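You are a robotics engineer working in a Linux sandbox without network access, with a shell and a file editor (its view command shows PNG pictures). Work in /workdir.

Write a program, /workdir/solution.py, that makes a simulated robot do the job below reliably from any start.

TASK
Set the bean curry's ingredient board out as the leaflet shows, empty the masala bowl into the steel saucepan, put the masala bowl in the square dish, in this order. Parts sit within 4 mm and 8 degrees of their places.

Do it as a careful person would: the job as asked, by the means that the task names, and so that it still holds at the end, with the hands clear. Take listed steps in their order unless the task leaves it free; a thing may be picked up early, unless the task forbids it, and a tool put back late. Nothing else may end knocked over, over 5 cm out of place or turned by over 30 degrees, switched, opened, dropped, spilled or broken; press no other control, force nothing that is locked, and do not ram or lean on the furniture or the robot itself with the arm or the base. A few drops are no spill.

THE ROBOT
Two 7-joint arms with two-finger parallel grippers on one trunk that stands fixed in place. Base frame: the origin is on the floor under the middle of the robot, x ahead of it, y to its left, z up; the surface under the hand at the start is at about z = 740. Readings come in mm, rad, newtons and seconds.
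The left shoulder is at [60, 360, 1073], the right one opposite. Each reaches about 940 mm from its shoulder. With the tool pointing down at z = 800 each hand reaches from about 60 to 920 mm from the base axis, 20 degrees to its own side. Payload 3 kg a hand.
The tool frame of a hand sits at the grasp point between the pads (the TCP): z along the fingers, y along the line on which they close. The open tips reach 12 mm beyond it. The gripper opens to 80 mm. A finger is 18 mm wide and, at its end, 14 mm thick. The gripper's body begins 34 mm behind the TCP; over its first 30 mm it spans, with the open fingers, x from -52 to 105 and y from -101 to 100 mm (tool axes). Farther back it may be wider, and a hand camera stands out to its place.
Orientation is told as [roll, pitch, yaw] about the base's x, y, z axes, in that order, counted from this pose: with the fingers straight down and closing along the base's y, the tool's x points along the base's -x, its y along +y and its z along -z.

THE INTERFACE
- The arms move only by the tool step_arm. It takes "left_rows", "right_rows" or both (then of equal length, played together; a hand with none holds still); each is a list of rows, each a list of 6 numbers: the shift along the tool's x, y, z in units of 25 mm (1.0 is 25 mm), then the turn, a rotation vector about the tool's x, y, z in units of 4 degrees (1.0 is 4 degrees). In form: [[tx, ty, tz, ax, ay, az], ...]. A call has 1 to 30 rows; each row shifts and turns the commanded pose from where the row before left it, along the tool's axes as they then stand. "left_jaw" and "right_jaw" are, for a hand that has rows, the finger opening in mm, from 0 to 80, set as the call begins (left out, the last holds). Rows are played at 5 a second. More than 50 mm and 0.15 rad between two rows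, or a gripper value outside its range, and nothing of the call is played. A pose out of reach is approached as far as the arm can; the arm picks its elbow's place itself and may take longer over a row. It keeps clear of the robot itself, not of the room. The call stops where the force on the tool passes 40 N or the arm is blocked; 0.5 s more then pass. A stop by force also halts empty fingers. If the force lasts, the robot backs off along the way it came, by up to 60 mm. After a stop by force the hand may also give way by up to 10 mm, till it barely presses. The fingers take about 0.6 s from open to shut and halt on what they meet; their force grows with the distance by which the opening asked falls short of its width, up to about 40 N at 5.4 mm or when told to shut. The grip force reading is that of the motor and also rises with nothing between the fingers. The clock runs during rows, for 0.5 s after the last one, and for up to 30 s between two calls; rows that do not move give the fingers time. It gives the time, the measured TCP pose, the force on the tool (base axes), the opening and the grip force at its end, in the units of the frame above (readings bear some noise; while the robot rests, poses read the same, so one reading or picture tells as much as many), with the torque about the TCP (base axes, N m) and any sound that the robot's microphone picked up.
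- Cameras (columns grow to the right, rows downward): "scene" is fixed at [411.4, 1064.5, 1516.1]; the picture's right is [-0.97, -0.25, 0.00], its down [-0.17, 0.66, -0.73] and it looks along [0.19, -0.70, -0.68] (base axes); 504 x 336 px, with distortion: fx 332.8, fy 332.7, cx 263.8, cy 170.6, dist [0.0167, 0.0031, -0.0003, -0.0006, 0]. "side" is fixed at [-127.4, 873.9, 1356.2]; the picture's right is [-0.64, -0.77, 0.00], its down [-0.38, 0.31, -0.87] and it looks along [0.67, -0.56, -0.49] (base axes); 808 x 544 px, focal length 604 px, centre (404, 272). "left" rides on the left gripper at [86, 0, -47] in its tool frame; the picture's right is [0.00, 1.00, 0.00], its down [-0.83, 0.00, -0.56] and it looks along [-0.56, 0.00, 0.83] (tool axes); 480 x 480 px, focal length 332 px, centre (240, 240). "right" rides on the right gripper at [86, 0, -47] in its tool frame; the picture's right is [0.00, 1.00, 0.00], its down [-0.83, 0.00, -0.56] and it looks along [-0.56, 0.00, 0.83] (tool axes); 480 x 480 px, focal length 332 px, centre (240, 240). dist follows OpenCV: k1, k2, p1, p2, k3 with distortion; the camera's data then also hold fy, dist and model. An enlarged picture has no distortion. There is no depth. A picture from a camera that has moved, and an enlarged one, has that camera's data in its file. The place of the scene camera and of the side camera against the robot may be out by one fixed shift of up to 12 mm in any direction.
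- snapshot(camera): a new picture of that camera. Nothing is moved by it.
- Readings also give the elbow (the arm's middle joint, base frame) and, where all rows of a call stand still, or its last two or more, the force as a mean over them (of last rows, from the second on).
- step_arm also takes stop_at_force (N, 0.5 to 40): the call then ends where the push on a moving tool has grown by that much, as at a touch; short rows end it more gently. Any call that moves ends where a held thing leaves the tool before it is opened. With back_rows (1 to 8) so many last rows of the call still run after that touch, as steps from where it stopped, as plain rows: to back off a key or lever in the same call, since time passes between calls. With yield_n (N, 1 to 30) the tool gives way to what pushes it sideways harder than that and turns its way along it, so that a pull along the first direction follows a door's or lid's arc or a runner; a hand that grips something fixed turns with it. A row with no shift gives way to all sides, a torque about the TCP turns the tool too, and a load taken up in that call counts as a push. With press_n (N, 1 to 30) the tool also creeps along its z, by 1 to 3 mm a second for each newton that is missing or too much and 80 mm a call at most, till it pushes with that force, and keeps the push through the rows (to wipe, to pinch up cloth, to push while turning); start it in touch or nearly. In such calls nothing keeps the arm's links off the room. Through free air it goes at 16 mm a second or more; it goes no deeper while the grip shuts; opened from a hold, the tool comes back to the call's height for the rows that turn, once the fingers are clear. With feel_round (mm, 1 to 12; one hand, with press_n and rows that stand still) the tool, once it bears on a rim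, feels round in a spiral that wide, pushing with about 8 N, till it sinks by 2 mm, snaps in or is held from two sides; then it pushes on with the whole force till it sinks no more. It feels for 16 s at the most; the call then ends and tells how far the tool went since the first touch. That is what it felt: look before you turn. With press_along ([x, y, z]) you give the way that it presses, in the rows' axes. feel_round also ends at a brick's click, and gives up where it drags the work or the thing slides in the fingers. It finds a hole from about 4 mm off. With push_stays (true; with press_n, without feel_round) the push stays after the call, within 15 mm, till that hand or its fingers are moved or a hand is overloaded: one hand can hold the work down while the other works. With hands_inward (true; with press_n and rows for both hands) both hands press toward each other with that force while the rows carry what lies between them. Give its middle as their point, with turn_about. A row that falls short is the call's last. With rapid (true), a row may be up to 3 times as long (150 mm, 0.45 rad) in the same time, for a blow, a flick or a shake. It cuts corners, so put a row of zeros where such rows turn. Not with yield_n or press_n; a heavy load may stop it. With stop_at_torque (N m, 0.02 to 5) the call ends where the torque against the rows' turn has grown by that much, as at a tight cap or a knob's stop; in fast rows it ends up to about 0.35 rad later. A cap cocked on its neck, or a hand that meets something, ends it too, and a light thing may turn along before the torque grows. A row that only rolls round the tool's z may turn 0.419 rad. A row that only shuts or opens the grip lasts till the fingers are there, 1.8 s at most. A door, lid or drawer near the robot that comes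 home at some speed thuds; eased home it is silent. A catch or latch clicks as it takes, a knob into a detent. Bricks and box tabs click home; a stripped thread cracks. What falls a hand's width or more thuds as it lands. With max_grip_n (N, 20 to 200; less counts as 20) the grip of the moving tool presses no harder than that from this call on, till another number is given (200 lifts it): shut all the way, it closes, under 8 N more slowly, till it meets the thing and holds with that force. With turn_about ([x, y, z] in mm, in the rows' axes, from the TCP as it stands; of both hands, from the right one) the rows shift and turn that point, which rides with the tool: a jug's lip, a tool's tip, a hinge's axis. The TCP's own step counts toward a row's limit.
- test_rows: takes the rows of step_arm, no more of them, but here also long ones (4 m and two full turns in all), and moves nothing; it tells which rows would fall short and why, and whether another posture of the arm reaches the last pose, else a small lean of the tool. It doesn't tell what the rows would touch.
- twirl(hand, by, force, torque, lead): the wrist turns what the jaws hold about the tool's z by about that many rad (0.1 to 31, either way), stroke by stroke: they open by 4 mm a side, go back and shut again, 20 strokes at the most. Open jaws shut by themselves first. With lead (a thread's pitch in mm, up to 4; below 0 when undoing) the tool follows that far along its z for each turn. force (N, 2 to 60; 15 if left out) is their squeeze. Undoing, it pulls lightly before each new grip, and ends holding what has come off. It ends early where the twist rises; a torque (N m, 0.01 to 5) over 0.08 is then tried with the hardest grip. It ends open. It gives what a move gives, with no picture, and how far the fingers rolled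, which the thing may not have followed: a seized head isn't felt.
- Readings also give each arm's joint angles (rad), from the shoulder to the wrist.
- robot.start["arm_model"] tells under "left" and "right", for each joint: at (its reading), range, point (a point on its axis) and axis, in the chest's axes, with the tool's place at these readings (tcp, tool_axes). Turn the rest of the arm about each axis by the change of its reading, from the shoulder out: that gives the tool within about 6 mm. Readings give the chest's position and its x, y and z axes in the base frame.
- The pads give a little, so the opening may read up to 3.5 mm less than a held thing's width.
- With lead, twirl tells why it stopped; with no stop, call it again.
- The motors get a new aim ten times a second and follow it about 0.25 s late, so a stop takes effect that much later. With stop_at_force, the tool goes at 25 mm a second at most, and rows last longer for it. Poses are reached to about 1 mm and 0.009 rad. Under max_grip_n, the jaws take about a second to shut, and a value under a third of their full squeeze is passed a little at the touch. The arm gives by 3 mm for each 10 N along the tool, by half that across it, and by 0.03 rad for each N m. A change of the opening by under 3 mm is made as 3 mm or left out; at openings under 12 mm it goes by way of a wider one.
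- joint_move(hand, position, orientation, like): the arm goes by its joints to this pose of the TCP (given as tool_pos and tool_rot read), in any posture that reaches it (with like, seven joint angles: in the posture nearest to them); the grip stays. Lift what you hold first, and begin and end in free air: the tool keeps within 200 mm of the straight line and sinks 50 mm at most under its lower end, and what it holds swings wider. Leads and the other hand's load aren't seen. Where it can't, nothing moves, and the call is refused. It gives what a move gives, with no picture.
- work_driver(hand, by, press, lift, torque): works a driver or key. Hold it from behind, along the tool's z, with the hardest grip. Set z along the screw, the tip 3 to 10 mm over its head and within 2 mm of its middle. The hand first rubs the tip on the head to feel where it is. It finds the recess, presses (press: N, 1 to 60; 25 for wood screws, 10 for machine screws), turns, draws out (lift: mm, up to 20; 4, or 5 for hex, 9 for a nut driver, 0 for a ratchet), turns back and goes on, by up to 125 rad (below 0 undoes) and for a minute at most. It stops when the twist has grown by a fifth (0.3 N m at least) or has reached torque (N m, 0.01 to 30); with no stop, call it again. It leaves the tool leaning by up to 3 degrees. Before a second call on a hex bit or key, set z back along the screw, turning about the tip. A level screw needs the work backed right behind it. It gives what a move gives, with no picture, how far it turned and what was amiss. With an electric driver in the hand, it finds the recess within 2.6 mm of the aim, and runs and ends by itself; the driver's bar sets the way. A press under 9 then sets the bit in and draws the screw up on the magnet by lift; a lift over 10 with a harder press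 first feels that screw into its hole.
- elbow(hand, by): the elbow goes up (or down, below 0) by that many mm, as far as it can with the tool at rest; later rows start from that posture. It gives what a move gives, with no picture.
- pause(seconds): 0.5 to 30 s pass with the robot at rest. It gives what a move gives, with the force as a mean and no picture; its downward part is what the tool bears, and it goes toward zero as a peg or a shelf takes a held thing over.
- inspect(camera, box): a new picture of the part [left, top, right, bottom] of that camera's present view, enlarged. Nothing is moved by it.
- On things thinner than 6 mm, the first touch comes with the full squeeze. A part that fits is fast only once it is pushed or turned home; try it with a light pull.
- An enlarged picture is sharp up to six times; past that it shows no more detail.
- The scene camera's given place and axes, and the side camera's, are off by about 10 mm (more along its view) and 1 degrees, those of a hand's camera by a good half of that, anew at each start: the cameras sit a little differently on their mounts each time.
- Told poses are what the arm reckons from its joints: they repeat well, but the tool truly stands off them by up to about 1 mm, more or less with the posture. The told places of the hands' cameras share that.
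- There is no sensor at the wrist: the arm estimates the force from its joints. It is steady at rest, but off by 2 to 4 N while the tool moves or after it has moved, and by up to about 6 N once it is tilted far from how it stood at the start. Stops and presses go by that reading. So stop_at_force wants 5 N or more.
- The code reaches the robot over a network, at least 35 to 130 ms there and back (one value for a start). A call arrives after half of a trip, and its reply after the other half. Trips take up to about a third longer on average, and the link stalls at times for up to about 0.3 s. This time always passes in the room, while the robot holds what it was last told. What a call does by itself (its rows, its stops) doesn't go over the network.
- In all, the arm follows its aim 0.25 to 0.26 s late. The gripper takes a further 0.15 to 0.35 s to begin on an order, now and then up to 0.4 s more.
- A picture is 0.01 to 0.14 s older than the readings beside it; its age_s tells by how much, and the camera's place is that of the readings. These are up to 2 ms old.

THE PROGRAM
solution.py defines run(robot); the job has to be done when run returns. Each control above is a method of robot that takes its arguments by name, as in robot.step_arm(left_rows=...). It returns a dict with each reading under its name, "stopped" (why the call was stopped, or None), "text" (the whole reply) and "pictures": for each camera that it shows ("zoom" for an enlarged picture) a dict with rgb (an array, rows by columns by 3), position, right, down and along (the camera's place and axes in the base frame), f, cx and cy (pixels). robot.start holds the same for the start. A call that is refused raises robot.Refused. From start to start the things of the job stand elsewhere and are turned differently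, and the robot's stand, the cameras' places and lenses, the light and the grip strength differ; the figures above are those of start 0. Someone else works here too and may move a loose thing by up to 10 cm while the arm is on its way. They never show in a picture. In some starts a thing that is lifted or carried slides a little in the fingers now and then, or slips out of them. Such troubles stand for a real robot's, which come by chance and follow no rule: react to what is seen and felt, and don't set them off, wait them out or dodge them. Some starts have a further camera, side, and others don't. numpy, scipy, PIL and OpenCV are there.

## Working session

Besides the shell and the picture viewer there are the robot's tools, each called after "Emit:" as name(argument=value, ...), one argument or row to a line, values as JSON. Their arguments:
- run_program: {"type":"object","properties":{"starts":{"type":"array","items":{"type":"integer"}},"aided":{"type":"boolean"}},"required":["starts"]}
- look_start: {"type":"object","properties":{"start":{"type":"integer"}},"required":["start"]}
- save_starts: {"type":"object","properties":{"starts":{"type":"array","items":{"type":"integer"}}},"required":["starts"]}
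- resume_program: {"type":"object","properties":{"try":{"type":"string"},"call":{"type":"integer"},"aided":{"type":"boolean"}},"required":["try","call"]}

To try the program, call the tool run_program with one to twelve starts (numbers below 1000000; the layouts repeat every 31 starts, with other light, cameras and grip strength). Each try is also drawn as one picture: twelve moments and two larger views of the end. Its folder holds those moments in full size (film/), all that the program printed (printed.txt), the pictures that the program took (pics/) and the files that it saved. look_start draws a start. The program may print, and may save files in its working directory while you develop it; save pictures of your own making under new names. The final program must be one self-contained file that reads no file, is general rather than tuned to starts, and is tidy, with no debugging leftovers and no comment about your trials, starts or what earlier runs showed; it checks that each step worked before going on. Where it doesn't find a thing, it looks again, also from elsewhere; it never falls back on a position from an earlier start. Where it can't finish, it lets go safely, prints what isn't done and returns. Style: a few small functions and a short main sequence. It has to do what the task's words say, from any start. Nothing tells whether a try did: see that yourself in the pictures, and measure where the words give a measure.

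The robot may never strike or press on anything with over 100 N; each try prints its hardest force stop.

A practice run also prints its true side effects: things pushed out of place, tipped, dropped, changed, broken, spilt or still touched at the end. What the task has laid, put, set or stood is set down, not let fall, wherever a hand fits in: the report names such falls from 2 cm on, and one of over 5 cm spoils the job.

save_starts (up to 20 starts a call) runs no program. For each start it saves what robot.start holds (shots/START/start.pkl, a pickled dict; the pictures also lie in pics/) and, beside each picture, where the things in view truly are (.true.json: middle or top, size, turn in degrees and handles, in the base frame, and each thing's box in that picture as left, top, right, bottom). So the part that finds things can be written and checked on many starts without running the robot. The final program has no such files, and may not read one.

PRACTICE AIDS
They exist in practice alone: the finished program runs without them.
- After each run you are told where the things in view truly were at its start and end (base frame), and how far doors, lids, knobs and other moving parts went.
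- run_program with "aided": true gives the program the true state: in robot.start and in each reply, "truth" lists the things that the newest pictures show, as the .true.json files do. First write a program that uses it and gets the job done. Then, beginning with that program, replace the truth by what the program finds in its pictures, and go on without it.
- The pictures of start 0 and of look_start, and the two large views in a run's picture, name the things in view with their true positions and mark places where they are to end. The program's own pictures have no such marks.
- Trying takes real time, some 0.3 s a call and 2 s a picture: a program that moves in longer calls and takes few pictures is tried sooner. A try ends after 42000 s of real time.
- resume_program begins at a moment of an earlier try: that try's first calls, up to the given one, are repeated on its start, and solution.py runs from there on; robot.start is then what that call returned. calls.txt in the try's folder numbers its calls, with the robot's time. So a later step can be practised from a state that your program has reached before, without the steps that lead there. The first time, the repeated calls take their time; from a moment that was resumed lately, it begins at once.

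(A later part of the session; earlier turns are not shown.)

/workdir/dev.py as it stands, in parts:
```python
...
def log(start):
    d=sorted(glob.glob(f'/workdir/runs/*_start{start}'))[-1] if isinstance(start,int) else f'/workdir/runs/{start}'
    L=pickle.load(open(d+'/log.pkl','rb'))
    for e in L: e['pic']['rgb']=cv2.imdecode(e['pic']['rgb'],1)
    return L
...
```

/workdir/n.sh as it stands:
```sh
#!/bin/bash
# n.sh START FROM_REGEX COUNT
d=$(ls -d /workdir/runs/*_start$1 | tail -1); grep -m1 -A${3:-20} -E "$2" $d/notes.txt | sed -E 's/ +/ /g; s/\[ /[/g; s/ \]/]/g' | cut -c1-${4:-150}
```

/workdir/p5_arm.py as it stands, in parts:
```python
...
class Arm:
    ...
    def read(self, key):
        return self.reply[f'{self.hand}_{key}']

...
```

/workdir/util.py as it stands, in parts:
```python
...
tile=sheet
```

Emit:
run_program(
  starts=[136,137,138,139,140,141,142,143,144,145,146,147],
)

```text
start 136: the program ran to its end; ended at 659 s after 416 calls; force stops 0; side effects: none; picture: runs/025_start136/film.png
truly, at the start (base frame, mm): ingredient board middle [639.0, 10.0, 749.0], turned -95.0 degrees; curry spoon middle [626.0, 238.0, 747.0], turned 0.0 degrees; oil cruet middle [819.0, -13.0, 797.0], turned -152.0 degrees; pepper grinder middle [675.0, 480.0, 795.0], turned -17.0 degrees; salt cellar middle [573.0, 390.0, 776.0], turned -114.0 degrees; tomato jug middle [864.0, -137.0, 778.0], turned -33.0 degrees; chickpea pot middle [854.0, 284.0, 765.0], turned 141.0 degrees; butter bean pot middle [589.0, 312.0, 765.0], turned -104.0 degrees; baked bean pot middle [723.0, 321.0, 765.0], turned 65.0 degrees; chilli dish middle [836.0, 417.0, 755.0], turned 46.0 degrees; masala bowl middle [522.0, -250.0, 757.0],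 turned 78.0 degrees; steel saucepan middle [897.0, -371.0, 788.0], turned -33.0 degrees; saucer top [570.0, -417.0, 744.0], turned -80.0 degrees; square dish middle [570.0, -417.0, 746.0], turned -80.0 degrees; cork mat middle [744.0, -329.0, 744.0], turned -76.0 degrees
truly, at the end (base frame, mm): ingredient board middle [639.0, 10.0, 749.0], turned -95.0 degrees; curry spoon middle [551.0, 16.0, 758.0], turned -96.0 degrees; oil cruet middle [732.0, 132.0, 808.0], turned 103.0 degrees; pepper grinder middle [726.0, 50.0, 806.0], turned -22.0 degrees; salt cellar middle [720.0, -28.0, 787.0], turned -79.0 degrees; tomato jug middle [712.0, -126.0, 789.0], turned -95.0 degrees; chickpea pot middle [645.0, 139.0, 776.0], turned 106.0 degrees; butter bean pot middle [639.0, 54.0, 776.0], turned -49.0 degrees; baked bean pot middle [630.0, -32.0, 776.0], turned -19.0 degrees; chilli dish middle [624.0, -118.0, 766.0], turned 32.0 degrees; masala bowl middle [570.0, -415.0, 761.0], turned 68.0 degrees; steel saucepan middle [897.0, -371.0, 788.0], turned -33.0 degrees; saucer top [570.0, -417.0, 744.0], turned -80.0 degrees; square dish middle [570.0, -417.0, 746.0], turned -80.0 degrees
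Trouble: the hand does not hold the butter beans
Done.

start 137: the program ran to its end; ended at 604 s after 395 calls; force stops 0; side effects: none; picture: runs/025_start137/film.png
truly, at the start (base frame, mm): ingredient board middle [516.0, 111.0, 749.0], turned -95.0 degrees; curry spoon middle [526.0, 338.0, 747.0], turned 0.0 degrees; oil cruet middle [616.0, 418.0, 797.0], turned 130.0 degrees; pepper grinder middle [534.0, 419.0, 795.0], turned -177.0 degrees; salt cellar middle [707.0, 503.0, 776.0], turned -94.0 degrees; tomato jug middle [751.0, -4.0, 778.0], turned -35.0 degrees; chickpea pot middle [472.0, 505.0, 765.0], turned -174.0 degrees; butter bean pot middle [415.0, 414.0, 765.0], turned 68.0 degrees; baked bean pot middle [737.0, 364.0, 765.0], turned -64.0 degrees; chilli dish middle [475.0, 608.0, 755.0], turned 63.0 degrees; masala bowl middle [374.0, -145.0, 757.0], turned -96.0 degrees; steel saucepan middle [674.0, -247.0, 798.0], turned 176.0 degrees; saucer top [443.0, -254.0, 744.0], turned -103.0 degrees; cork mat middle [633.0, -221.0, 744.0], turned -101.0 degrees
truly, at the end (base frame, mm): ingredient board middle [516.0, 111.0, 749.0], turned -95.0 degrees; curry spoon middle [431.0, 117.0, 758.0], turned -96.0 degrees; oil cruet middle [613.0, 232.0, 808.0], turned 134.0 degrees; pepper grinder middle [604.0, 150.0, 806.0], turned 177.0 degrees; salt cellar middle [597.0, 72.0, 787.0], turned -99.0 degrees; tomato jug middle [589.0, -26.0, 789.0], turned -95.0 degrees; chickpea pot middle [524.0, 240.0, 776.0], turned -160.0 degrees; butter bean pot middle [517.0, 153.0, 776.0], turned -138.0 degrees; baked bean pot middle [508.0, 68.0, 776.0], turned 50.0 degrees; chilli dish middle [501.0, -18.0, 766.0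], turned 39.0 degrees; masala bowl middle [442.0, -256.0, 761.0], turned 164.0 degrees; steel saucepan middle [674.0, -247.0, 798.0], turned 176.0 degrees; saucer top [443.0, -254.0, 744.0], turned -103.0 degrees
Done.

start 138: the program ran to its end; ended at 644 s after 432 calls; force stops 0; side effects: none; picture: runs/025_start138/film.png
truly, at the start (base frame, mm): ingredient board middle [630.0, 120.0, 749.0], turned -91.0 degrees; curry spoon middle [624.0, 345.0, 747.0], turned 0.0 degrees; oil cruet middle [809.0, 285.0, 797.0], turned -177.0 degrees; pepper grinder middle [461.0, 227.0, 795.0], turned 93.0 degrees; salt cellar middle [803.0, 533.0, 776.0], turned 149.0 degrees; tomato jug middle [837.0, -45.0, 778.0], turned -145.0 degrees; chickpea pot middle [823.0, 430.0, 765.0], turned 156.0 degrees; butter bean pot middle [629.0, 430.0, 765.0], turned -99.0 degrees; baked bean pot middle [840.0, 138.0, 765.0], turned 20.0 degrees; chilli dish middle [533.0, 428.0, 755.0], turned -58.0 degrees; masala bowl middle [581.0, -117.0, 757.0], turned -86.0 degrees; steel saucepan middle [837.0, -285.0, 787.0], turned 10.0 degrees; saucer top [505.0, -273.0, 744.0], turned -94.0 degrees
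truly, at the end (base frame, mm): ingredient board middle [630.0, 120.0, 749.0], turned -91.0 degrees; curry spoon middle [545.0, 123.0, 758.0], turned -91.0 degrees; oil cruet middle [716.0, 248.0, 808.0], turned -178.0 degrees; pepper grinder middle [715.0, 167.0, 806.0], turned 92.0 degrees; salt cellar middle [714.0, 87.0, 787.0], turned -172.0 degrees; tomato jug middle [711.0, -10.0, 789.0], turned -91.0 degrees; chickpea pot middle [629.0, 249.0, 776.0], turned -95.0 degrees; butter bean pot middle [627.0, 163.0, 776.0], turned -70.0 degrees; baked bean pot middle [625.0, 77.0, 776.0], turned 49.0 degrees; chilli dish middle [625.0, -9.0, 766.0], turned 82.0 degrees; masala bowl middle [501.0, -272.0, 761.0], turned -66.0 degrees; steel saucepan middle [837.0, -285.0, 787.0], turned 10.0 degrees; saucer top [505.0, -273.0, 744.0], turned -94.0 degrees
Trouble: the hand does not hold the oil
Trouble: no longer see the jug at the same place
Done.

start 139: the program ran to its end; ended at 666 s after 423 calls; force stops 0; side effects: none; picture: runs/025_start139/film.png
truly, at the start (base frame, mm): ingredient board middle [636.0, 60.0, 749.0], turned -90.0 degrees; curry spoon middle [612.0, 287.0, 747.0], turned 3.0 degrees; oil cruet middle [802.0, 290.0, 797.0], turned 92.0 degrees; pepper grinder middle [660.0, 501.0, 795.0], turned -81.0 degrees; salt cellar middle [833.0, 366.0, 776.0], turned -34.0 degrees; tomato jug middle [813.0, -18.0, 778.0], turned -105.0 degrees; chickpea pot middle [829.0, 176.0, 765.0], turned -38.0 degrees; butter bean pot middle [522.0, 363.0, 765.0], turned -9.0 degrees; baked bean pot middle [783.0, 473.0, 765.0], turned -82.0 degrees; chilli dish middle [633.0, 408.0, 755.0], turned -25.0 degrees; masala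 bowl middle [547.0, -235.0, 757.0], turned -122.0 degrees; steel saucepan middle [811.0, -276.0, 795.0], turned -27.0 degrees; saucer top [555.0, -351.0, 744.0], turned -90.0 degrees
truly, at the end (base frame, mm): ingredient board middle [636.0, 60.0, 749.0], turned -90.0 degrees; curry spoon middle [551.0, 60.0, 758.0], turned -90.0 degrees; oil cruet middle [720.0, 189.0, 808.0], turned 102.0 degrees; pepper grinder middle [719.0, 107.0, 806.0], turned -101.0 degrees; salt cellar middle [720.0, 28.0, 787.0], turned -14.0 degrees; tomato jug middle [721.0, -71.0, 789.0], turned -88.0 degrees; chickpea pot middle [632.0, 190.0, 776.0], turned 92.0 degrees; butter bean pot middle [633.0, 103.0, 776.0], turned 121.0 degrees; baked bean pot middle [633.0, 17.0, 776.0], turned 7.0 degrees; chilli dish middle [632.0, -69.0, 766.0], turned 65.0 degrees; masala bowl middle [557.0, -352.0, 761.0], turned -121.0 degrees; steel saucepan middle [811.0, -276.0, 795.0], turned -27.0 degrees; saucer top [555.0, -351.0, 744.0], turned -90.0 degrees
Trouble: no longer see the baked beans at the same place
Done.

start 140: the program ran to its end; ended at 729 s after 492 calls; force stops 0; side effects: none; picture: runs/025_start140/film.png
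truly, at the start (base frame, mm): ingredient board middle [646.0, 66.0, 749.0], turned -89.0 degrees; curry spoon middle [626.0, 288.0, 747.0], turned 0.0 degrees; oil cruet middle [795.0, 346.0, 797.0], turned -73.0 degrees; pepper grinder middle [484.0, 25.0, 795.0], turned 0.0 degrees; salt cellar middle [713.0, 348.0, 776.0], turned -22.0 degrees; tomato jug middle [824.0, 127.0, 778.0], turned 87.0 degrees; chickpea pot middle [620.0, 529.0, 765.0], turned -93.0 degrees; butter bean pot middle [516.0, 514.0, 765.0], turned -154.0 degrees; baked bean pot middle [860.0, 467.0, 765.0], turned 68.0 degrees; chilli dish middle [619.0, 447.0, 755.0], turned 95.0 degrees; masala bowl middle [568.0, -219.0, 757.0], turned -91.0 degrees; steel saucepan middle [850.0, -320.0, 789.0], turned -4.0 degrees; saucer top [539.0, -359.0, 744.0], turned -69.0 degrees; cork mat middle [747.0, -239.0, 744.0], turned -76.0 degrees; square dish middle [539.0, -359.0, 746.0], turned -69.0 degrees
truly, at the end (base frame, mm): ingredient board middle [646.0, 66.0, 749.0], turned -89.0 degrees; curry spoon middle [560.0, 62.0, 758.0], turned -89.0 degrees; oil cruet middle [727.0, 197.0, 808.0], turned -72.0 degrees; pepper grinder middle [730.0, 115.0, 806.0], turned 11.0 degrees; salt cellar middle [731.0, 36.0, 787.0], turned -30.0 degrees; tomato jug middle [733.0, -61.0, 791.0], turned -87.0 degrees; chickpea pot middle [640.0, 194.0, 776.0], turned 148.0 degrees; butter bean pot middle [641.0, 108.0, 776.0], turned -122.0 degrees; baked bean pot middle [643.0, 22.0, 776.0], turned 70.0 degrees; chilli dish middle [645.0, -64.0, 766.0], turned -93.0 degrees; masala bowl middle [538.0, -358.0, 761.0], turned -70.0 degrees; steel saucepan middle [850.0, -320.0, 789.0], turned -4.0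 degrees; saucer top [539.0, -359.0, 744.0], turned -69.0 degrees; square dish middle [539.0, -359.0, 746.0], turned -69.0 degrees
Trouble: no longer see the jug at the same place
Trouble: did not get the jug to the right place
Trouble: the hand does not hold the jug
Trouble: did not get the jug to the right place
Done.

start 141: the program ran to its end; ended at 705 s after 468 calls; force stops 0; side effects: none; picture: runs/025_start141/film.png
truly, at the start (base frame, mm): ingredient board middle [541.0, 5.0, 749.0], turned -92.0 degrees; curry spoon middle [600.0, 238.0, 747.0], turned 0.0 degrees; oil cruet middle [755.0, -32.0, 797.0], turned -49.0 degrees; pepper grinder middle [447.0, 415.0, 795.0], turned 87.0 degrees; salt cellar middle [850.0, 347.0, 776.0], turned 42.0 degrees; tomato jug middle [770.0, 71.0, 778.0], turned 165.0 degrees; chickpea pot middle [794.0, 159.0, 765.0], turned -82.0 degrees; butter bean pot middle [460.0, 326.0, 765.0], turned -104.0 degrees; baked bean pot middle [643.0, 313.0, 765.0], turned -75.0 degrees; chilli dish middle [599.0, 473.0, 755.0], turned 95.0 degrees; masala bowl middle [437.0, -244.0, 757.0], turned -64.0 degrees; steel saucepan middle [841.0, -371.0, 787.0], turned -15.0 degrees; saucer top [514.0, -386.0, 744.0], turned -80.0 degrees; square dish middle [514.0, -386.0, 746.0], turned -80.0 degrees; cork mat middle [702.0, -305.0, 744.0], turned -78.0 degrees
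truly, at the end (base frame, mm): ingredient board middle [541.0, 5.0, 749.0], turned -92.0 degrees; curry spoon middle [456.0, 8.0, 758.0], turned -92.0 degrees; oil cruet middle [630.0, 131.0, 808.0], turned 29.0 degrees; pepper grinder middle [627.0, 50.0, 806.0], turned 85.0 degrees; salt cellar middle [625.0, -29.0, 787.0], turned 60.0 degrees; tomato jug middle [622.0, -127.0, 789.0], turned -90.0 degrees; chickpea pot middle [542.0, 135.0, 776.0], turned -114.0 degrees; butter bean pot middle [540.0, 48.0, 776.0], turned 49.0 degrees; baked bean pot middle [537.0, -38.0, 776.0], turned 63.0 degrees; chilli dish middle [533.0, -124.0, 766.0], turned 83.0 degrees; masala bowl middle [513.0, -385.0, 761.0], turned -125.0 degrees; steel saucepan middle [841.0, -371.0, 787.0], turned -15.0 degrees; saucer top [514.0, -386.0, 744.0], turned -80.0 degrees; square dish middle [514.0, -386.0, 746.0], turned -80.0 degrees
Trouble: no longer see the butter beans at the same place
Trouble: the hand does not hold the spoon
Trouble: the left arm did not get there (stopped in row 5 (left hand): the held thing left the tool; the commanded pose is now the measured one)
Done.

start 142: the program ran to its end; ended at 604 s after 407 calls; force stops 0; side effects: none; picture: runs/025_start142/film.png
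truly, at the start (base frame, mm): ingredient board middle [516.0, 116.0, 749.0], turned -92.0 degrees; curry spoon middle [526.0, 338.0, 747.0], turned 0.0 degrees; oil cruet middle [690.0, 288.0, 797.0], turned -165.0 degrees; pepper grinder middle [737.0, 167.0, 795.0], turned -175.0 degrees; salt cellar middle [715.0, 424.0, 776.0], turned 170.0 degrees; tomato jug middle [745.0, 29.0, 778.0], turned 7.0 degrees; chickpea pot middle [505.0, 550.0, 765.0], turned -24.0 degrees; butter bean pot middle [430.0, 426.0, 765.0], turned 154.0 degrees; baked bean pot middle [591.0, 479.0, 765.0], turned -8.0 degrees; chilli dish middle [404.0, 556.0, 755.0], turned 35.0 degrees; masala bowl middle [417.0, -120.0, 757.0], turned -112.0 degrees; steel saucepan middle [660.0, -246.0, 795.0], turned -22.0 degrees; saucer top [418.0, -277.0, 744.0], turned -104.0 degrees; cork mat middle [600.0, -222.0, 744.0], turned -84.0 degrees
truly, at the end (base frame, mm): ingredient board middle [516.0, 116.0, 749.0], turned -92.0 degrees; curry spoon middle [430.0, 117.0, 758.0], turned -92.0 degrees; oil cruet middle [604.0, 241.0, 808.0], turned -147.0 degrees; pepper grinder middle [600.0, 160.0, 806.0], turned -177.0 degrees; salt cellar middle [599.0, 82.0, 787.0], turned 148.0 degrees; tomato jug middle [595.0, -17.0, 789.0], turned -90.0 degrees; chickpea pot middle [515.0, 245.0, 776.0], turned 44.0 degrees; butter bean pot middle [512.0, 159.0, 776.0], turned -57.0 degrees; baked bean pot middle [511.0, 72.0, 776.0], turned -159.0 degrees; chilli dish middle [508.0, -13.0, 766.0], turned -16.0 degrees; masala bowl middle [418.0, -275.0, 761.0], turned -132.0 degrees; steel saucepan middle [660.0, -246.0, 795.0], turned -22.0 degrees; saucer top [418.0, -277.0, 744.0], turned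 -104.0 degrees
Trouble: no longer see the spoon at the same place
Done.

start 143: the program ran to its end; ended at 653 s after 419 calls; force stops 0; side effects: none; picture: runs/025_start143/film.png
truly, at the start (base frame, mm): ingredient board middle [565.0, -61.0, 749.0], turned -87.0 degrees; curry spoon middle [506.0, 180.0, 747.0], turned -7.0 degrees; oil cruet middle [711.0, 209.0, 797.0], turned 15.0 degrees; pepper grinder middle [649.0, 309.0, 795.0], turned 119.0 degrees; salt cellar middle [667.0, 410.0, 776.0], turned 119.0 degrees; tomato jug middle [759.0, 30.0, 778.0], turned -16.0 degrees; chickpea pot middle [780.0, 287.0, 765.0], turned -168.0 degrees; butter bean pot middle [419.0, 298.0, 765.0], turned 19.0 degrees; baked bean pot middle [543.0, 336.0, 765.0], turned 133.0 degrees; chilli dish middle [451.0, 413.0, 755.0], turned -82.0 degrees; masala bowl middle [362.0, -240.0, 757.0], turned -136.0 degrees; steel saucepan middle [662.0, -474.0, 795.0], turned -56.0 degrees; saucer top [414.0, -435.0, 744.0], turned -103.0 degrees; cork mat middle [621.0, -388.0, 744.0], turned -88.0 degrees; square dish middle [414.0, -435.0, 746.0], turned -103.0 degrees
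truly, at the end (base frame, mm): ingredient board middle [565.0, -61.0, 749.0], turned -87.0 degrees; curry spoon middle [478.0, -65.0, 758.0], turned -88.0 degrees; oil cruet middle [642.0, 72.0, 808.0], turned -2.0 degrees; pepper grinder middle [647.0, -9.0, 806.0], turned 122.0 degrees; salt cellar middle [651.0, -87.0, 787.0], turned 71.0 degrees; tomato jug middle [655.0, -187.0, 789.0], turned -87.0 degrees; chickpea pot middle [555.0, 69.0, 776.0], turned 105.0 degrees; butter bean pot middle [559.0, -18.0, 776.0], turned -168.0 degrees; baked bean pot middle [562.0, -103.0, 776.0], turned 16.0 degrees; chilli dish middle [566.0, -189.0, 766.0], turned 130.0 degrees; masala bowl middle [415.0, -437.0, 761.0], turned 154.0 degrees; steel saucepan middle [662.0, -474.0, 795.0], turned -56.0 degrees; saucer top [414.0, -435.0, 744.0], turned -103.0 degrees; square dish middle [414.0, -435.0, 746.0], turned -103.0 degrees
Trouble: no longer see the salt at the same place
Done.

start 144: the program ran to its end; ended at 561 s after 396 calls; force stops 0; side effects: none; picture: runs/025_start144/film.png
truly, at the start (base frame, mm): ingredient board middle [543.0, 24.0, 749.0], turned -85.0 degrees; curry spoon middle [562.0, 284.0, 747.0], turned -9.0 degrees; oil cruet middle [753.0, 243.0, 797.0], turned 128.0 degrees; pepper grinder middle [722.0, 92.0, 795.0], turned 106.0 degrees; salt cellar middle [743.0, 487.0, 776.0], turned 141.0 degrees; tomato jug middle [761.0, -33.0, 778.0], turned -64.0 degrees; chickpea pot middle [648.0, 375.0, 765.0], turned -165.0 degrees; butter bean pot middle [532.0, 378.0, 765.0], turned -109.0 degrees; baked bean pot middle [810.0, 353.0, 765.0], turned 157.0 degrees; chilli dish middle [488.0, 520.0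, 755.0], turned -72.0 degrees; masala bowl middle [468.0, -251.0, 757.0], turned 111.0 degrees; steel saucepan middle [727.0, -399.0, 789.0], turned -99.0 degrees; saucer top [528.0, -421.0, 744.0], turned -126.0 degrees; cork mat middle [698.0, -272.0, 744.0], turned -90.0 degrees
truly, at the end (base frame, mm): ingredient board middle [543.0, 24.0, 749.0], turned -85.0 degrees; curry spoon middle [458.0, 19.0, 758.0], turned -85.0 degrees; oil cruet middle [617.0, 159.0, 808.0], turned 143.0 degrees; pepper grinder middle [623.0, 79.0, 806.0], turned 110.0 degrees; salt cellar middle [629.0, -1.0, 787.0], turned 105.0 degrees; tomato jug middle [638.0, -98.0, 789.0], turned -85.0 degrees; chickpea pot middle [530.0, 153.0, 776.0], turned -60.0 degrees; butter bean pot middle [536.0, 68.0, 776.0], turned -64.0 degrees; baked bean pot middle [543.0, -19.0, 776.0], turned 141.0 degrees; chilli dish middle [549.0, -105.0, 766.0], turned -87.0 degrees; masala bowl middle [526.0, -420.0, 761.0], turned 120.0 degrees; steel saucepan middle [727.0, -400.0, 789.0], turned -99.0 degrees; saucer top [528.0, -421.0, 744.0], turned -126.0 degrees; square dish middle [528.0, -421.0, 746.0], turned -126.0 degrees
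Done.

start 145: the program ran to its end; ended at 689 s after 449 calls; force stops 0; side effects: none; picture: runs/025_start145/film.png
truly, at the start (base frame, mm): ingredient board middle [586.0, -40.0, 749.0], turned -90.0 degrees; curry spoon middle [563.0, 219.0, 747.0], turned -19.0 degrees; oil cruet middle [816.0, -216.0, 797.0], turned 8.0 degrees; pepper grinder middle [611.0, 452.0, 795.0], turned 69.0 degrees; salt cellar middle [704.0, 376.0, 776.0], turned 136.0 degrees; tomato jug middle [769.0, -94.0, 778.0], turned -173.0 degrees; chickpea pot middle [472.0, 487.0, 765.0], turned -33.0 degrees; butter bean pot middle [738.0, 260.0, 765.0], turned -174.0 degrees; baked bean pot middle [537.0, 341.0, 765.0], turned -57.0 degrees; chilli dish middle [440.0, 345.0, 755.0], turned -148.0 degrees; masala bowl middle [476.0, -281.0, 757.0], turned 15.0 degrees; steel saucepan middle [724.0, -427.0, 795.0], turned -22.0 degrees; saucer top [486.0, -421.0, 744.0], turned -82.0 degrees
truly, at the end (base frame, mm): ingredient board middle [587.0, -41.0, 749.0], turned -90.0 degrees; curry spoon middle [502.0, -41.0, 758.0], turned -90.0 degrees; oil cruet middle [670.0, 89.0, 808.0], turned -73.0 degrees; pepper grinder middle [670.0, 7.0, 806.0], turned 39.0 degrees; salt cellar middle [672.0, -71.0, 787.0], turned 156.0 degrees; tomato jug middle [672.0, -170.0, 789.0], turned -90.0 degrees; chickpea pot middle [584.0, 88.0, 776.0], turned 18.0 degrees; butter bean pot middle [584.0, 2.0, 776.0], turned -14.0 degrees; baked bean pot middle [584.0, -84.0, 776.0], turned 84.0 degrees; chilli dish middle [584.0, -170.0, 766.0], turned 11.0 degrees; masala bowl middle [484.0, -422.0, 761.0], turned -48.0 degrees; steel saucepan middle [724.0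, -427.0, 795.0], turned -22.0 degrees; saucer top [486.0, -421.0, 744.0], turned -82.0 degrees; square dish middle [486.0, -421.0, 746.0], turned -82.0 degrees
Trouble: the hand does not hold the oil
Trouble: the hand does not hold the bowl
Done.

start 146: the program ran to its end; ended at 667 s after 430 calls; force stops 0; side effects: none; picture: runs/025_start146/film.png
truly, at the start (base frame, mm): ingredient board middle [559.0, -58.0, 749.0], turned -86.0 degrees; curry spoon middle [566.0, 176.0, 747.0], turned -1.0 degrees; oil cruet middle [555.0, 262.0, 797.0], turned 48.0 degrees; pepper grinder middle [492.0, 341.0, 795.0], turned 49.0 degrees; salt cellar middle [660.0, 351.0, 776.0], turned 27.0 degrees; tomato jug middle [769.0, -148.0, 778.0], turned -59.0 degrees; chickpea pot middle [754.0, 72.0, 765.0], turned -25.0 degrees; butter bean pot middle [501.0, 454.0, 765.0], turned -116.0 degrees; baked bean pot middle [766.0, -23.0, 765.0], turned -79.0 degrees; chilli dish middle [766.0, 267.0, 755.0], turned 93.0 degrees; masala bowl middle [481.0, -346.0, 757.0], turned -143.0 degrees; steel saucepan middle [679.0, -461.0, 795.0], turned -82.0 degrees; saucer top [474.0, -468.0, 744.0], turned -84.0 degrees; cork mat middle [625.0, -382.0, 744.0], turned -91.0 degrees
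truly, at the end (base frame, mm): ingredient board middle [559.0, -58.0, 749.0], turned -86.0 degrees; curry spoon middle [473.0, -65.0, 758.0], turned -86.0 degrees; oil cruet middle [634.0, 75.0, 808.0], turned 42.0 degrees; pepper grinder middle [639.0, -6.0, 806.0], turned 53.0 degrees; salt cellar middle [645.0, -85.0, 787.0], turned -39.0 degrees; tomato jug middle [652.0, -182.0, 789.0], turned -86.0 degrees; chickpea pot middle [546.0, 70.0, 776.0], turned -22.0 degrees; butter bean pot middle [552.0, -16.0, 776.0], turned -92.0 degrees; baked bean pot middle [559.0, -101.0, 776.0], turned -45.0 degrees; chilli dish middle [563.0, -188.0, 766.0], turned 126.0 degrees; masala bowl middle [477.0, -469.0, 761.0], turned -103.0 degrees; steel saucepan middle [679.0, -461.0, 795.0], turned -82.0 degrees; saucer top [474.0, -468.0, 744.0], turned -84.0 degrees; square dish middle [474.0, -468.0, 746.0], turned -84.0 degrees
Trouble: no longer see the spoon at the same place
Done.

start 147: the program ran to its end; ended at 641 s after 419 calls; force stops 0; side effects: none; picture: runs/025_start147/film.png
truly, at the start (base frame, mm): ingredient board middle [594.0, 50.0, 749.0], turned -83.0 degrees; curry spoon middle [641.0, 281.0, 747.0], turned 0.0 degrees; oil cruet middle [808.0, 221.0, 797.0], turned -119.0 degrees; pepper grinder middle [738.0, 356.0, 795.0], turned 156.0 degrees; salt cellar middle [456.0, 383.0, 776.0], turned -170.0 degrees; tomato jug middle [801.0, -29.0, 778.0], turned -166.0 degrees; chickpea pot middle [830.0, 343.0, 765.0], turned -1.0 degrees; butter bean pot middle [854.0, 480.0, 765.0], turned -141.0 degrees; baked bean pot middle [565.0, 397.0, 765.0], turned 72.0 degrees; chilli dish middle [476.0, 487.0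, 755.0], turned 68.0 degrees; masala bowl middle [509.0, -241.0, 757.0], turned 102.0 degrees; steel saucepan middle [812.0, -333.0, 787.0], turned -33.0 degrees; saucer top [494.0, -378.0, 744.0], turned -105.0 degrees; cork mat middle [689.0, -283.0, 744.0], turned -71.0 degrees; square dish middle [494.0, -378.0, 746.0], turned -105.0 degrees
truly, at the end (base frame, mm): ingredient board middle [594.0, 50.0, 749.0], turned -83.0 degrees; curry spoon middle [509.0, 41.0, 758.0], turned -83.0 degrees; oil cruet middle [662.0, 188.0, 808.0], turned -132.0 degrees; pepper grinder middle [671.0, 107.0, 806.0], turned 133.0 degrees; salt cellar middle [682.0, 29.0, 787.0], turned -132.0 degrees; tomato jug middle [692.0, -68.0, 789.0], turned -83.0 degrees; chickpea pot middle [575.0, 179.0, 776.0], turned -54.0 degrees; butter bean pot middle [585.0, 93.0, 776.0], turned -154.0 degrees; baked bean pot middle [596.0, 7.0, 776.0], turned -121.0 degrees; chilli dish middle [606.0, -79.0, 766.0], turned 44.0 degrees; masala bowl middle [494.0, -379.0, 761.0], turned 103.0 degrees; steel saucepan middle [813.0, -333.0, 787.0], turned -32.0 degrees; saucer top [494.0, -378.0, 744.0], turned -105.0 degrees; square dish middle [494.0, -378.0, 746.0], turned -105.0 degrees
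Trouble: no longer see the salt at the same place
Done.
```

```bash
cd /workdir; ./n.sh 140 "sight .* jug" 60 170
```

```text
203.8 sight 30 jug [823.1 116. 740. 0. 0.] T None d [-0.4 2.]
203.8 jug_turn 87.0 0.5
213.9 sight 32 jug [841.6 27.2 768. 4.5 90.] T None d [18.5 -88.8]
213.9 pick TROUBLE no longer see the jug at the same place
226.8 sight 33 jug [862.1 28.3 740. 0. 0.] T None d [39. -87.7]
226.8 jug_turn 84.0 0.77
235.0 sight 35 jug [861.3 29.3 740. 84. 0.] T None d [-0.8 1.]
235.0 jug_turn 285.0 0.18
240.2 sight 37 jug [861.9 28.3 740. 0. 0.] T None d [0.6 -0.9]
248.8 pick jug left [0. 0. 64.3 20. -36.] [0.5 0.2 63.9 -340.1 -36.1] 54.0 25.1
252.7 fit_board 38 [645.8 64.6 -88.6] 0.94
255.2 fit_board 39 [645.8 64.6 -88.6] 0.83
258.2 lower -0.2
267.0 sight 40 jug [731.5 -52.5 751. -88.6 0.] T None d [-1.2 -0.3]
267.0 jug_turn 69.0 0.54
267.0 fit_board 41 [645.7 64.9 -88.7] 1.0
267.0 is_set jug [-0.9 -0.4 0. 157.7]
271.4 sight 42 jug [731.7 -52.1 751. 69. 0.] T None d [0.2 0.4]
271.4 jug_turn 69.0 0.6
271.4 fit_board 43 [645.9 65.1 -88.7] 0.99
271.4 is_set jug [-1. -0.2 0. 157.7]
271.4 plan_detour jug [480. -140. 740. 91.3 0.]
295.7 sight 44 jug [732.7 -51.4 751. 69. 0.] T None d [1. 0.7]
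304.3 follow [732.8 -51.3 853.1 109.1 0.] [732.8 -51.2 853.5 109.1 0.1] stopped in row 3 (right hand): the held thing left the tool; the commanded pose is now the measure
304.3 pick TROUBLE the hand does not hold the jug
311.3 sight 45 jug [732.7 -51.3 751. 0. 0.] T None d [-4.5 -11.5]
311.3 jug_turn 64.5 0.54
311.3 fit_board 46 [646.1 66.7 -88.8] 1.0
311.3 is_set jug [0.1 -0.8 0. 153.3]
311.3 plan_detour jug [680. -180. 740. 181.2 0.]
320.9 sight 47 jug [733.1 -52.2 751. 64.5 0.] T None d [0.4 -0.8]
329.4 pick jug right [0. 0. 58. 350. 0.] [0.4 -0.1 58.9 -10. -0.5] 54.0 25.5
337.2 lower 8.1
344.0 sight 48 jug [667.1 -173.9 740. 0. 0.] T None d [-12.9 6.1]
344.0 jug_turn 172.0 0.37
355.1 sight 50 jug [671.2 -177. 740. 172. 0.] T None d [4.1 -3.1]
363.5 pick jug right [0. 0. 58. 160. 0.] [0.2 -0.1 58.2 -200.1 -0.1] 53.9 32.4
369.1 fit_board 51 [646.5 66.2 -88.8] 1.0
371.7 fit_board 52 [646.5 66.3 -88.8] 0.96
374.5 lower 1.2
382.5 sight 53 jug [731.1 -54.2 751. -88.8 0.] T None d [-2. -3.4]
382.5 jug_turn 271.0 0.31
382.5 fit_board 54 [646.1 66.6 -88.8] 1.0
382.5 is_set jug [-1.5 -3.7 0. 359.8]
388.9 sight 55 jug [731.6 -53.4 751. 271. 0.] T None d [0.5 0.8]
388.9 jug_turn 270.0 0.45
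388.9 fit_board 56 [646.1 66.7 -88.8] 1.0
388.9 is_set jug [-1. -2.9 0. 358.8]
388.9 is_set jug [-1. -2.9 0. 358.8]
406.8 sight 57 salt [712.6 347.8 740. 0. 0.] T None d [-2.7 -1.7]
411.4 sight 58 salt [712.6 347.5 740. 0. 0.] T None d [-0.1 -0.3]
419.5 pick salt left [0. 0. 47. 320. 0.] [-0.1 0.1 46.3 -39.8 -0.] 34.8 18.2
425.6 fit_board 59 [646. 65.1 -88.6] 0.99
428.2 fit_board 60 [646. 65.1 -88.6] 0.98
430.6 lower 5.4
432.8 press_down {} [731.5 36.1 797. -48.4 0.1] 
442.0 sight 61 salt [731.2 35.4 751. 0. 0.] T None d [0.4 -0.7]
442.0 fit_board 61 [645.8 65.1 -88.7] 1.0
442.0 is_set salt [0.7 -0.6 0. 88.7]
449.6 sight 62 butter beans [515.3 513.3 740. 0. 0.] T None d [0.9 -0.5]
455.1 sight 63 butter beans [515.4 513.4 740. 0. 0.] T None d [0.1 0.1]
```

```bash
cd /workdir && cat dev.py && cat > t1.py <<'EOF'
from dev import *
L = log(140)
import cv2
ims=[cv2.resize(cv2.imdecode(L[i]['pic']['rgb'],1),(400,400)) for i in (33,34,35,36,48,49,53,54,55,56,len(L)-1,len(L)-12)]
tile(ims,4,'a')
EOF
python3 t1.py
```

```text
from util import *
for _f in ('p1_head','p2_models','p3_vision','p4_plan','p5_arm','p6_task'): exec(open(f'/workdir/{_f}.py').read())
np.set_printoptions(suppress=True,precision=2,linewidth=170)
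OLD={'butter beans':'butter','baked beans':'baked'}
def view(e): return View(e['pic'],e['open'],e['fix'])
def true(e,n):
    p=e['W'].get(OLD.get(n,n))
    if p is None: return None
    p=np.r_[p,0]
    if n=='jug': p=shifted(p,-2.2)
    if e['tag'].split()[0] not in('lift','hover'): p[2]=740 if p[2]<745 else 751
    return p
def entries(n,*tags):
    for e in data(OLD.get(n,n),*tags):
        p=true(e,n); t=e['tag'].split()[0]
        if p is None or (e['tilt'][OLD.get(n,n)] or 0)>(10 if n=='pan' else 4): continue
        if t in('at','shut','lift','hover') and np.linalg.norm(np.array(e['r'][e['cam']+'_tool_pos'])-p[:3])>125: continue
        if t in('shut','lift','hover') and e['r'][e['cam']+'_grip_force']<5: continue
        if t in ('look','pre','after') and not (abs(proj(e['pic'],p[:3])-240)<170).all(): continue
        yield e
import glob
def log(start):
    d=sorted(glob.glob(f'/workdir/runs/*_start{start}'))[-1] if isinstance(start,int) else f'/workdir/runs/{start}'
    L=pickle.load(open(d+'/log.pkl','rb'))
    for e in L: e['pic']['rgb']=cv2.imdecode(e['pic']['rgb'],1)
    return L
START0=pickle.load(open('/workdir/shots/0/start.pkl','rb'))
def ljoints(e):
    a=Arm(type('R',(),dict(start=START0)),e['hand']); a.reply={e['hand']+'_joint angles':e['q']}; return a.joints()
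def lview(e,fix=None): return View(e['pic'],e['open'],ljoints(e),np.r_[e['fix'] if fix is None else fix,np.zeros(5)][:11],e['green'])
def draw(e,items=(),k=1,fix=None):
    v=lview(e,fix); im=cv2.resize(e['pic']['rgb'],None,fx=k,fy=k,interpolation=cv2.INTER_CUBIC)
    for n,p,c in items:
        E=EDGES['board'] if n=='board' else outline(n,np.array(p,float),v)
        for u in (v.trace(E,np.array(p,float))[0] if len(E) else ()): cv2.circle(im,tuple(np.int32((u+.5)*k)),1,c,-1)
    return im
def survey_views(L):
    fix={e['hand']:e['fix'] for e in L}
    return [lview(e,fix[e['hand']]) for e in L[:8]]Traceback (most recent call last):
  File "/workdir/t1.py", line 4, in <module>
    ims=[cv2.resize(cv2.imdecode(L[i]['pic']['rgb'],1),(400,400)) for i in (33,34,35,36,48,49,53,54,55,56,len(L)-1,len(L)-12)]
                    ~~~~~~~~~~~~^^^^^^^^^^^^^^^^^^^^^^
cv2.error: OpenCV(4.12.0) /io/opencv/modules/imgcodecs/src/loadsave.cpp:1268: error: (-215:Assertion failed) buf.checkVector(1, CV_8U) > 0 in function 'imdecode_'
```

View /workdir/v/a.png

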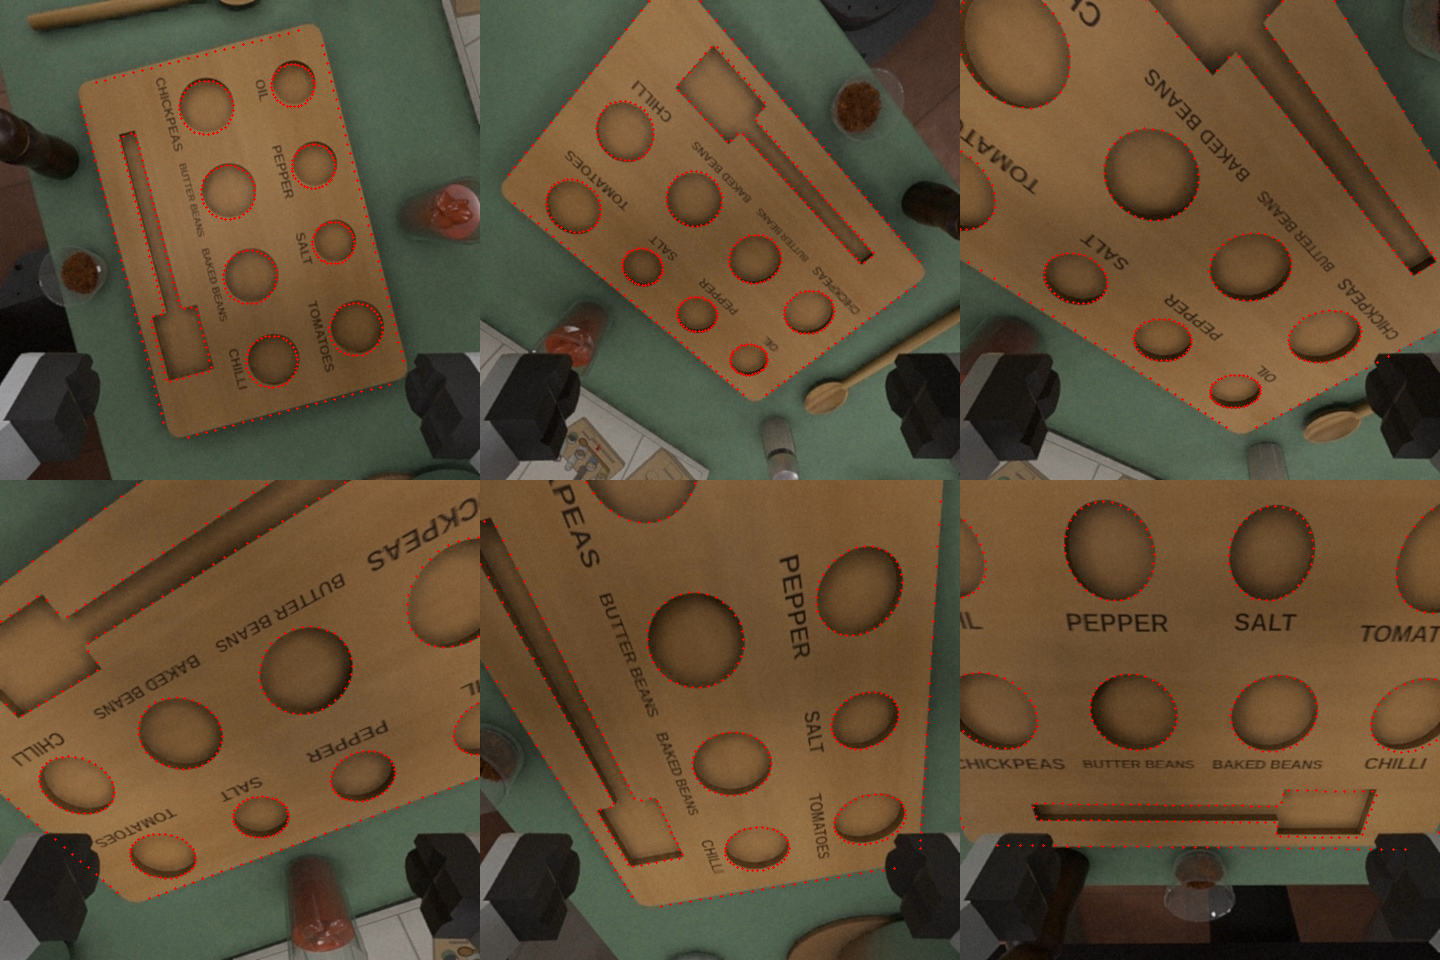

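```bash
cd /workdir && cat > t1.py <<'EOF'
from dev import *
L = log(140)
ims=[cv2.resize(L[i]['pic']['rgb'],(360,360)) for i in (33,34,35,36,48,49,53,54,55,56,61,3)]
tile(ims,4,'b')
EOF
python3 t1.py
```

```text
(no output)
```

View /workdir/v/b.png

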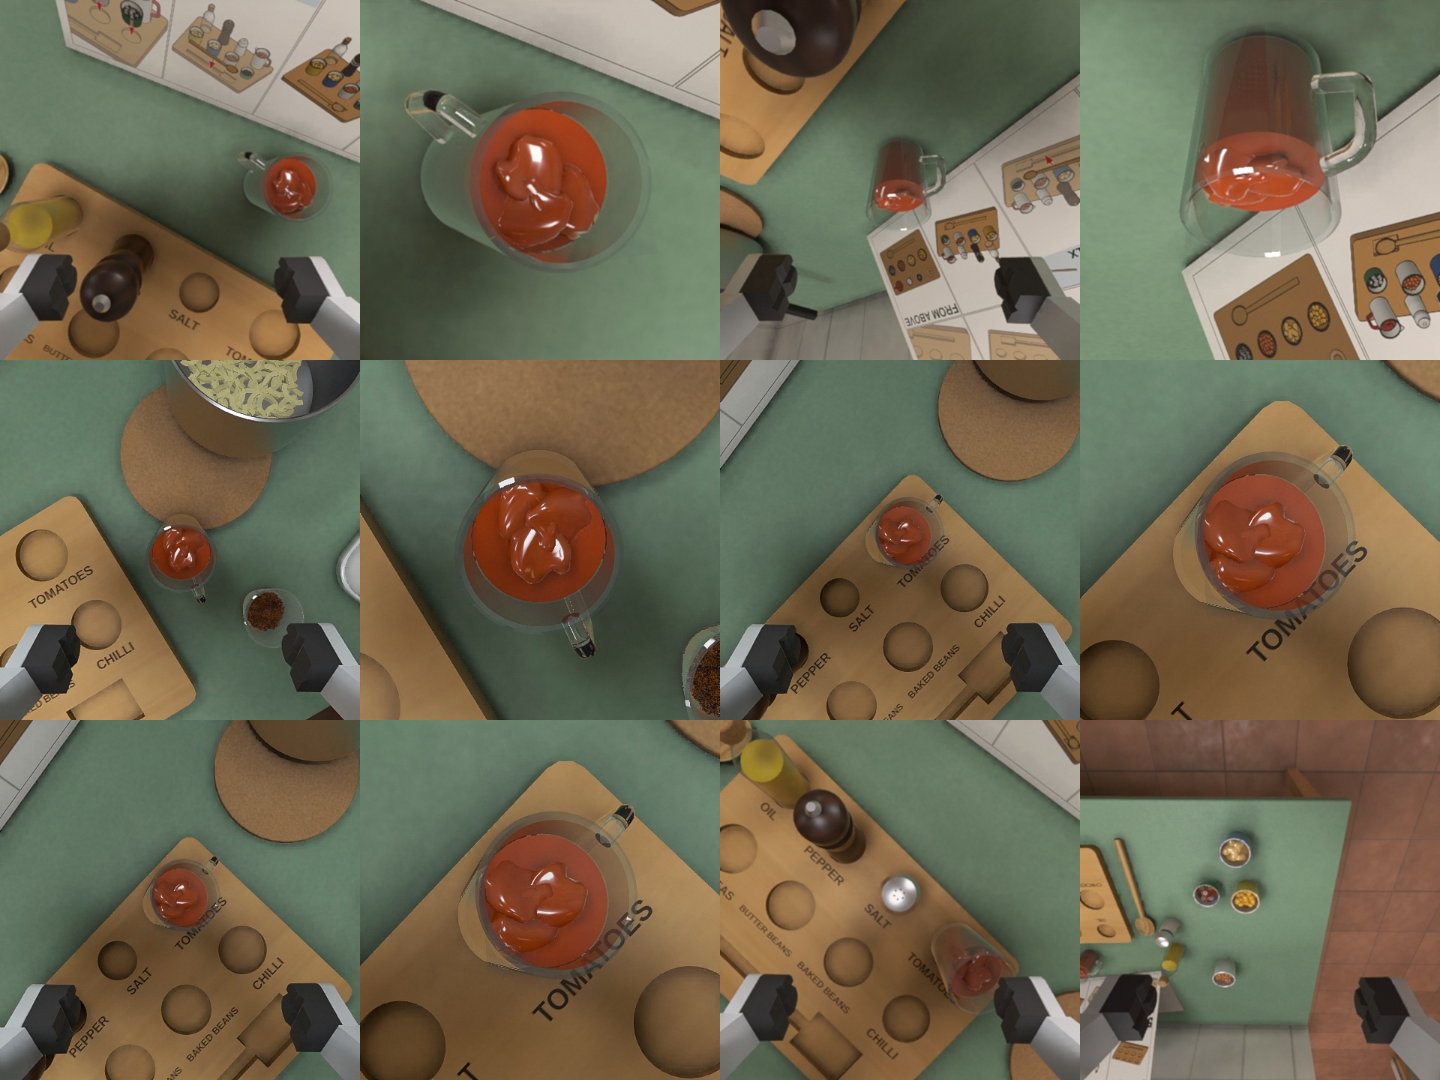

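```bash
cd /workdir && cat > t1.py <<'EOF'
import glob,re,numpy as np,collections
D=collections.defaultdict(list); M=[]; LW=collections.defaultdict(list)
for d in sorted(glob.glob('runs/019_*')+glob.glob('runs/02[3-9]_*')):
    try: T=open(d+'/notes.txt').read().split('\n')
    except: continue
    last={}
    for i,l in enumerate(T):
        m=re.match(r'[\d.]+ is_set ([a-z ]+) \[(.*)\]',l)
        if m:
            v=np.array(m[2].split(),float); last[m[1]]=v
        m=re.match(r'[\d.]+ jug_turn (\S+) (\S+)',l)
        if m: M.append((float(m[2]),d[5:],float(m[1])))
    for n,v in last.items(): D[n].append((round(np.hypot(*v[:2]),1),d[-3:]))
for n,v in D.items(): print(n,len(v),np.median([a for a,_ in v]),sorted(v)[-5:])
print(len(M),sorted(M)[:14])
EOF
python3 t1.py
```

```text
pepper 40 0.8 [(np.float64(1.3), '135'), (np.float64(1.5), '111'), (np.float64(1.6), '128'), (np.float64(1.6), '132'), (np.float64(2.3), '113')]
oil 40 1.0 [(np.float64(1.6), '117'), (np.float64(1.6), '135'), (np.float64(1.6), '136'), (np.float64(1.6), '145'), (np.float64(1.8), '114')]
jug 40 1.1 [(np.float64(1.7), '147'), (np.float64(1.8), '114'), (np.float64(1.9), '138'), (np.float64(2.1), '112'), (np.float64(3.1), '140')]
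salt 40 0.9 [(np.float64(1.3), '145'), (np.float64(1.4), '128'), (np.float64(1.5), '125'), (np.float64(1.7), '144'), (np.float64(1.8), '132')]
butter beans 40 0.8 [(np.float64(1.2), '134'), (np.float64(1.2), '136'), (np.float64(1.2), '137'), (np.float64(1.6), '112'), (np.float64(1.7), '113')]
chickpeas 40 0.9 [(np.float64(1.3), '135'), (np.float64(1.3), '138'), (np.float64(1.3), '144'), (np.float64(1.5), '125'), (np.float64(1.5), '140')]
chilli 40 0.6 [(np.float64(0.9), '128'), (np.float64(0.9), '130'), (np.float64(1.0), '136'), (np.float64(1.0), '138'), (np.float64(1.3), '134')]
baked beans 40 1.0 [(np.float64(1.4), '115'), (np.float64(1.4), '116'), (np.float64(1.4), '117'), (np.float64(1.7), '124'), (np.float64(2.1), '127')]
spoon 40 1.2 [(np.float64(2.4), '135'), (np.float64(2.7), '113'), (np.float64(2.7), '125'), (np.float64(2.8), '135'), (np.float64(5.0), '128')]
97 [(0.1, '023_start127', 67.5), (0.18, '025_start140', 285.0), (0.2, '023_start128', 11.0), (0.24, '023_start128', 9.0), (0.29, '023_start128', 269.0), (0.31, '025_start140', 271.0), (0.34, '025_start141', 270.0), (0.36, '023_start127', 270.5), (0.37, '023_start128', 7.5), (0.37, '023_start130', 271.0), (0.37, '023_start134', 270.5), (0.37, '025_start140', 172.0), (0.38, '024_start128', 271.0), (0.38, '025_start144', 275.0)]
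```

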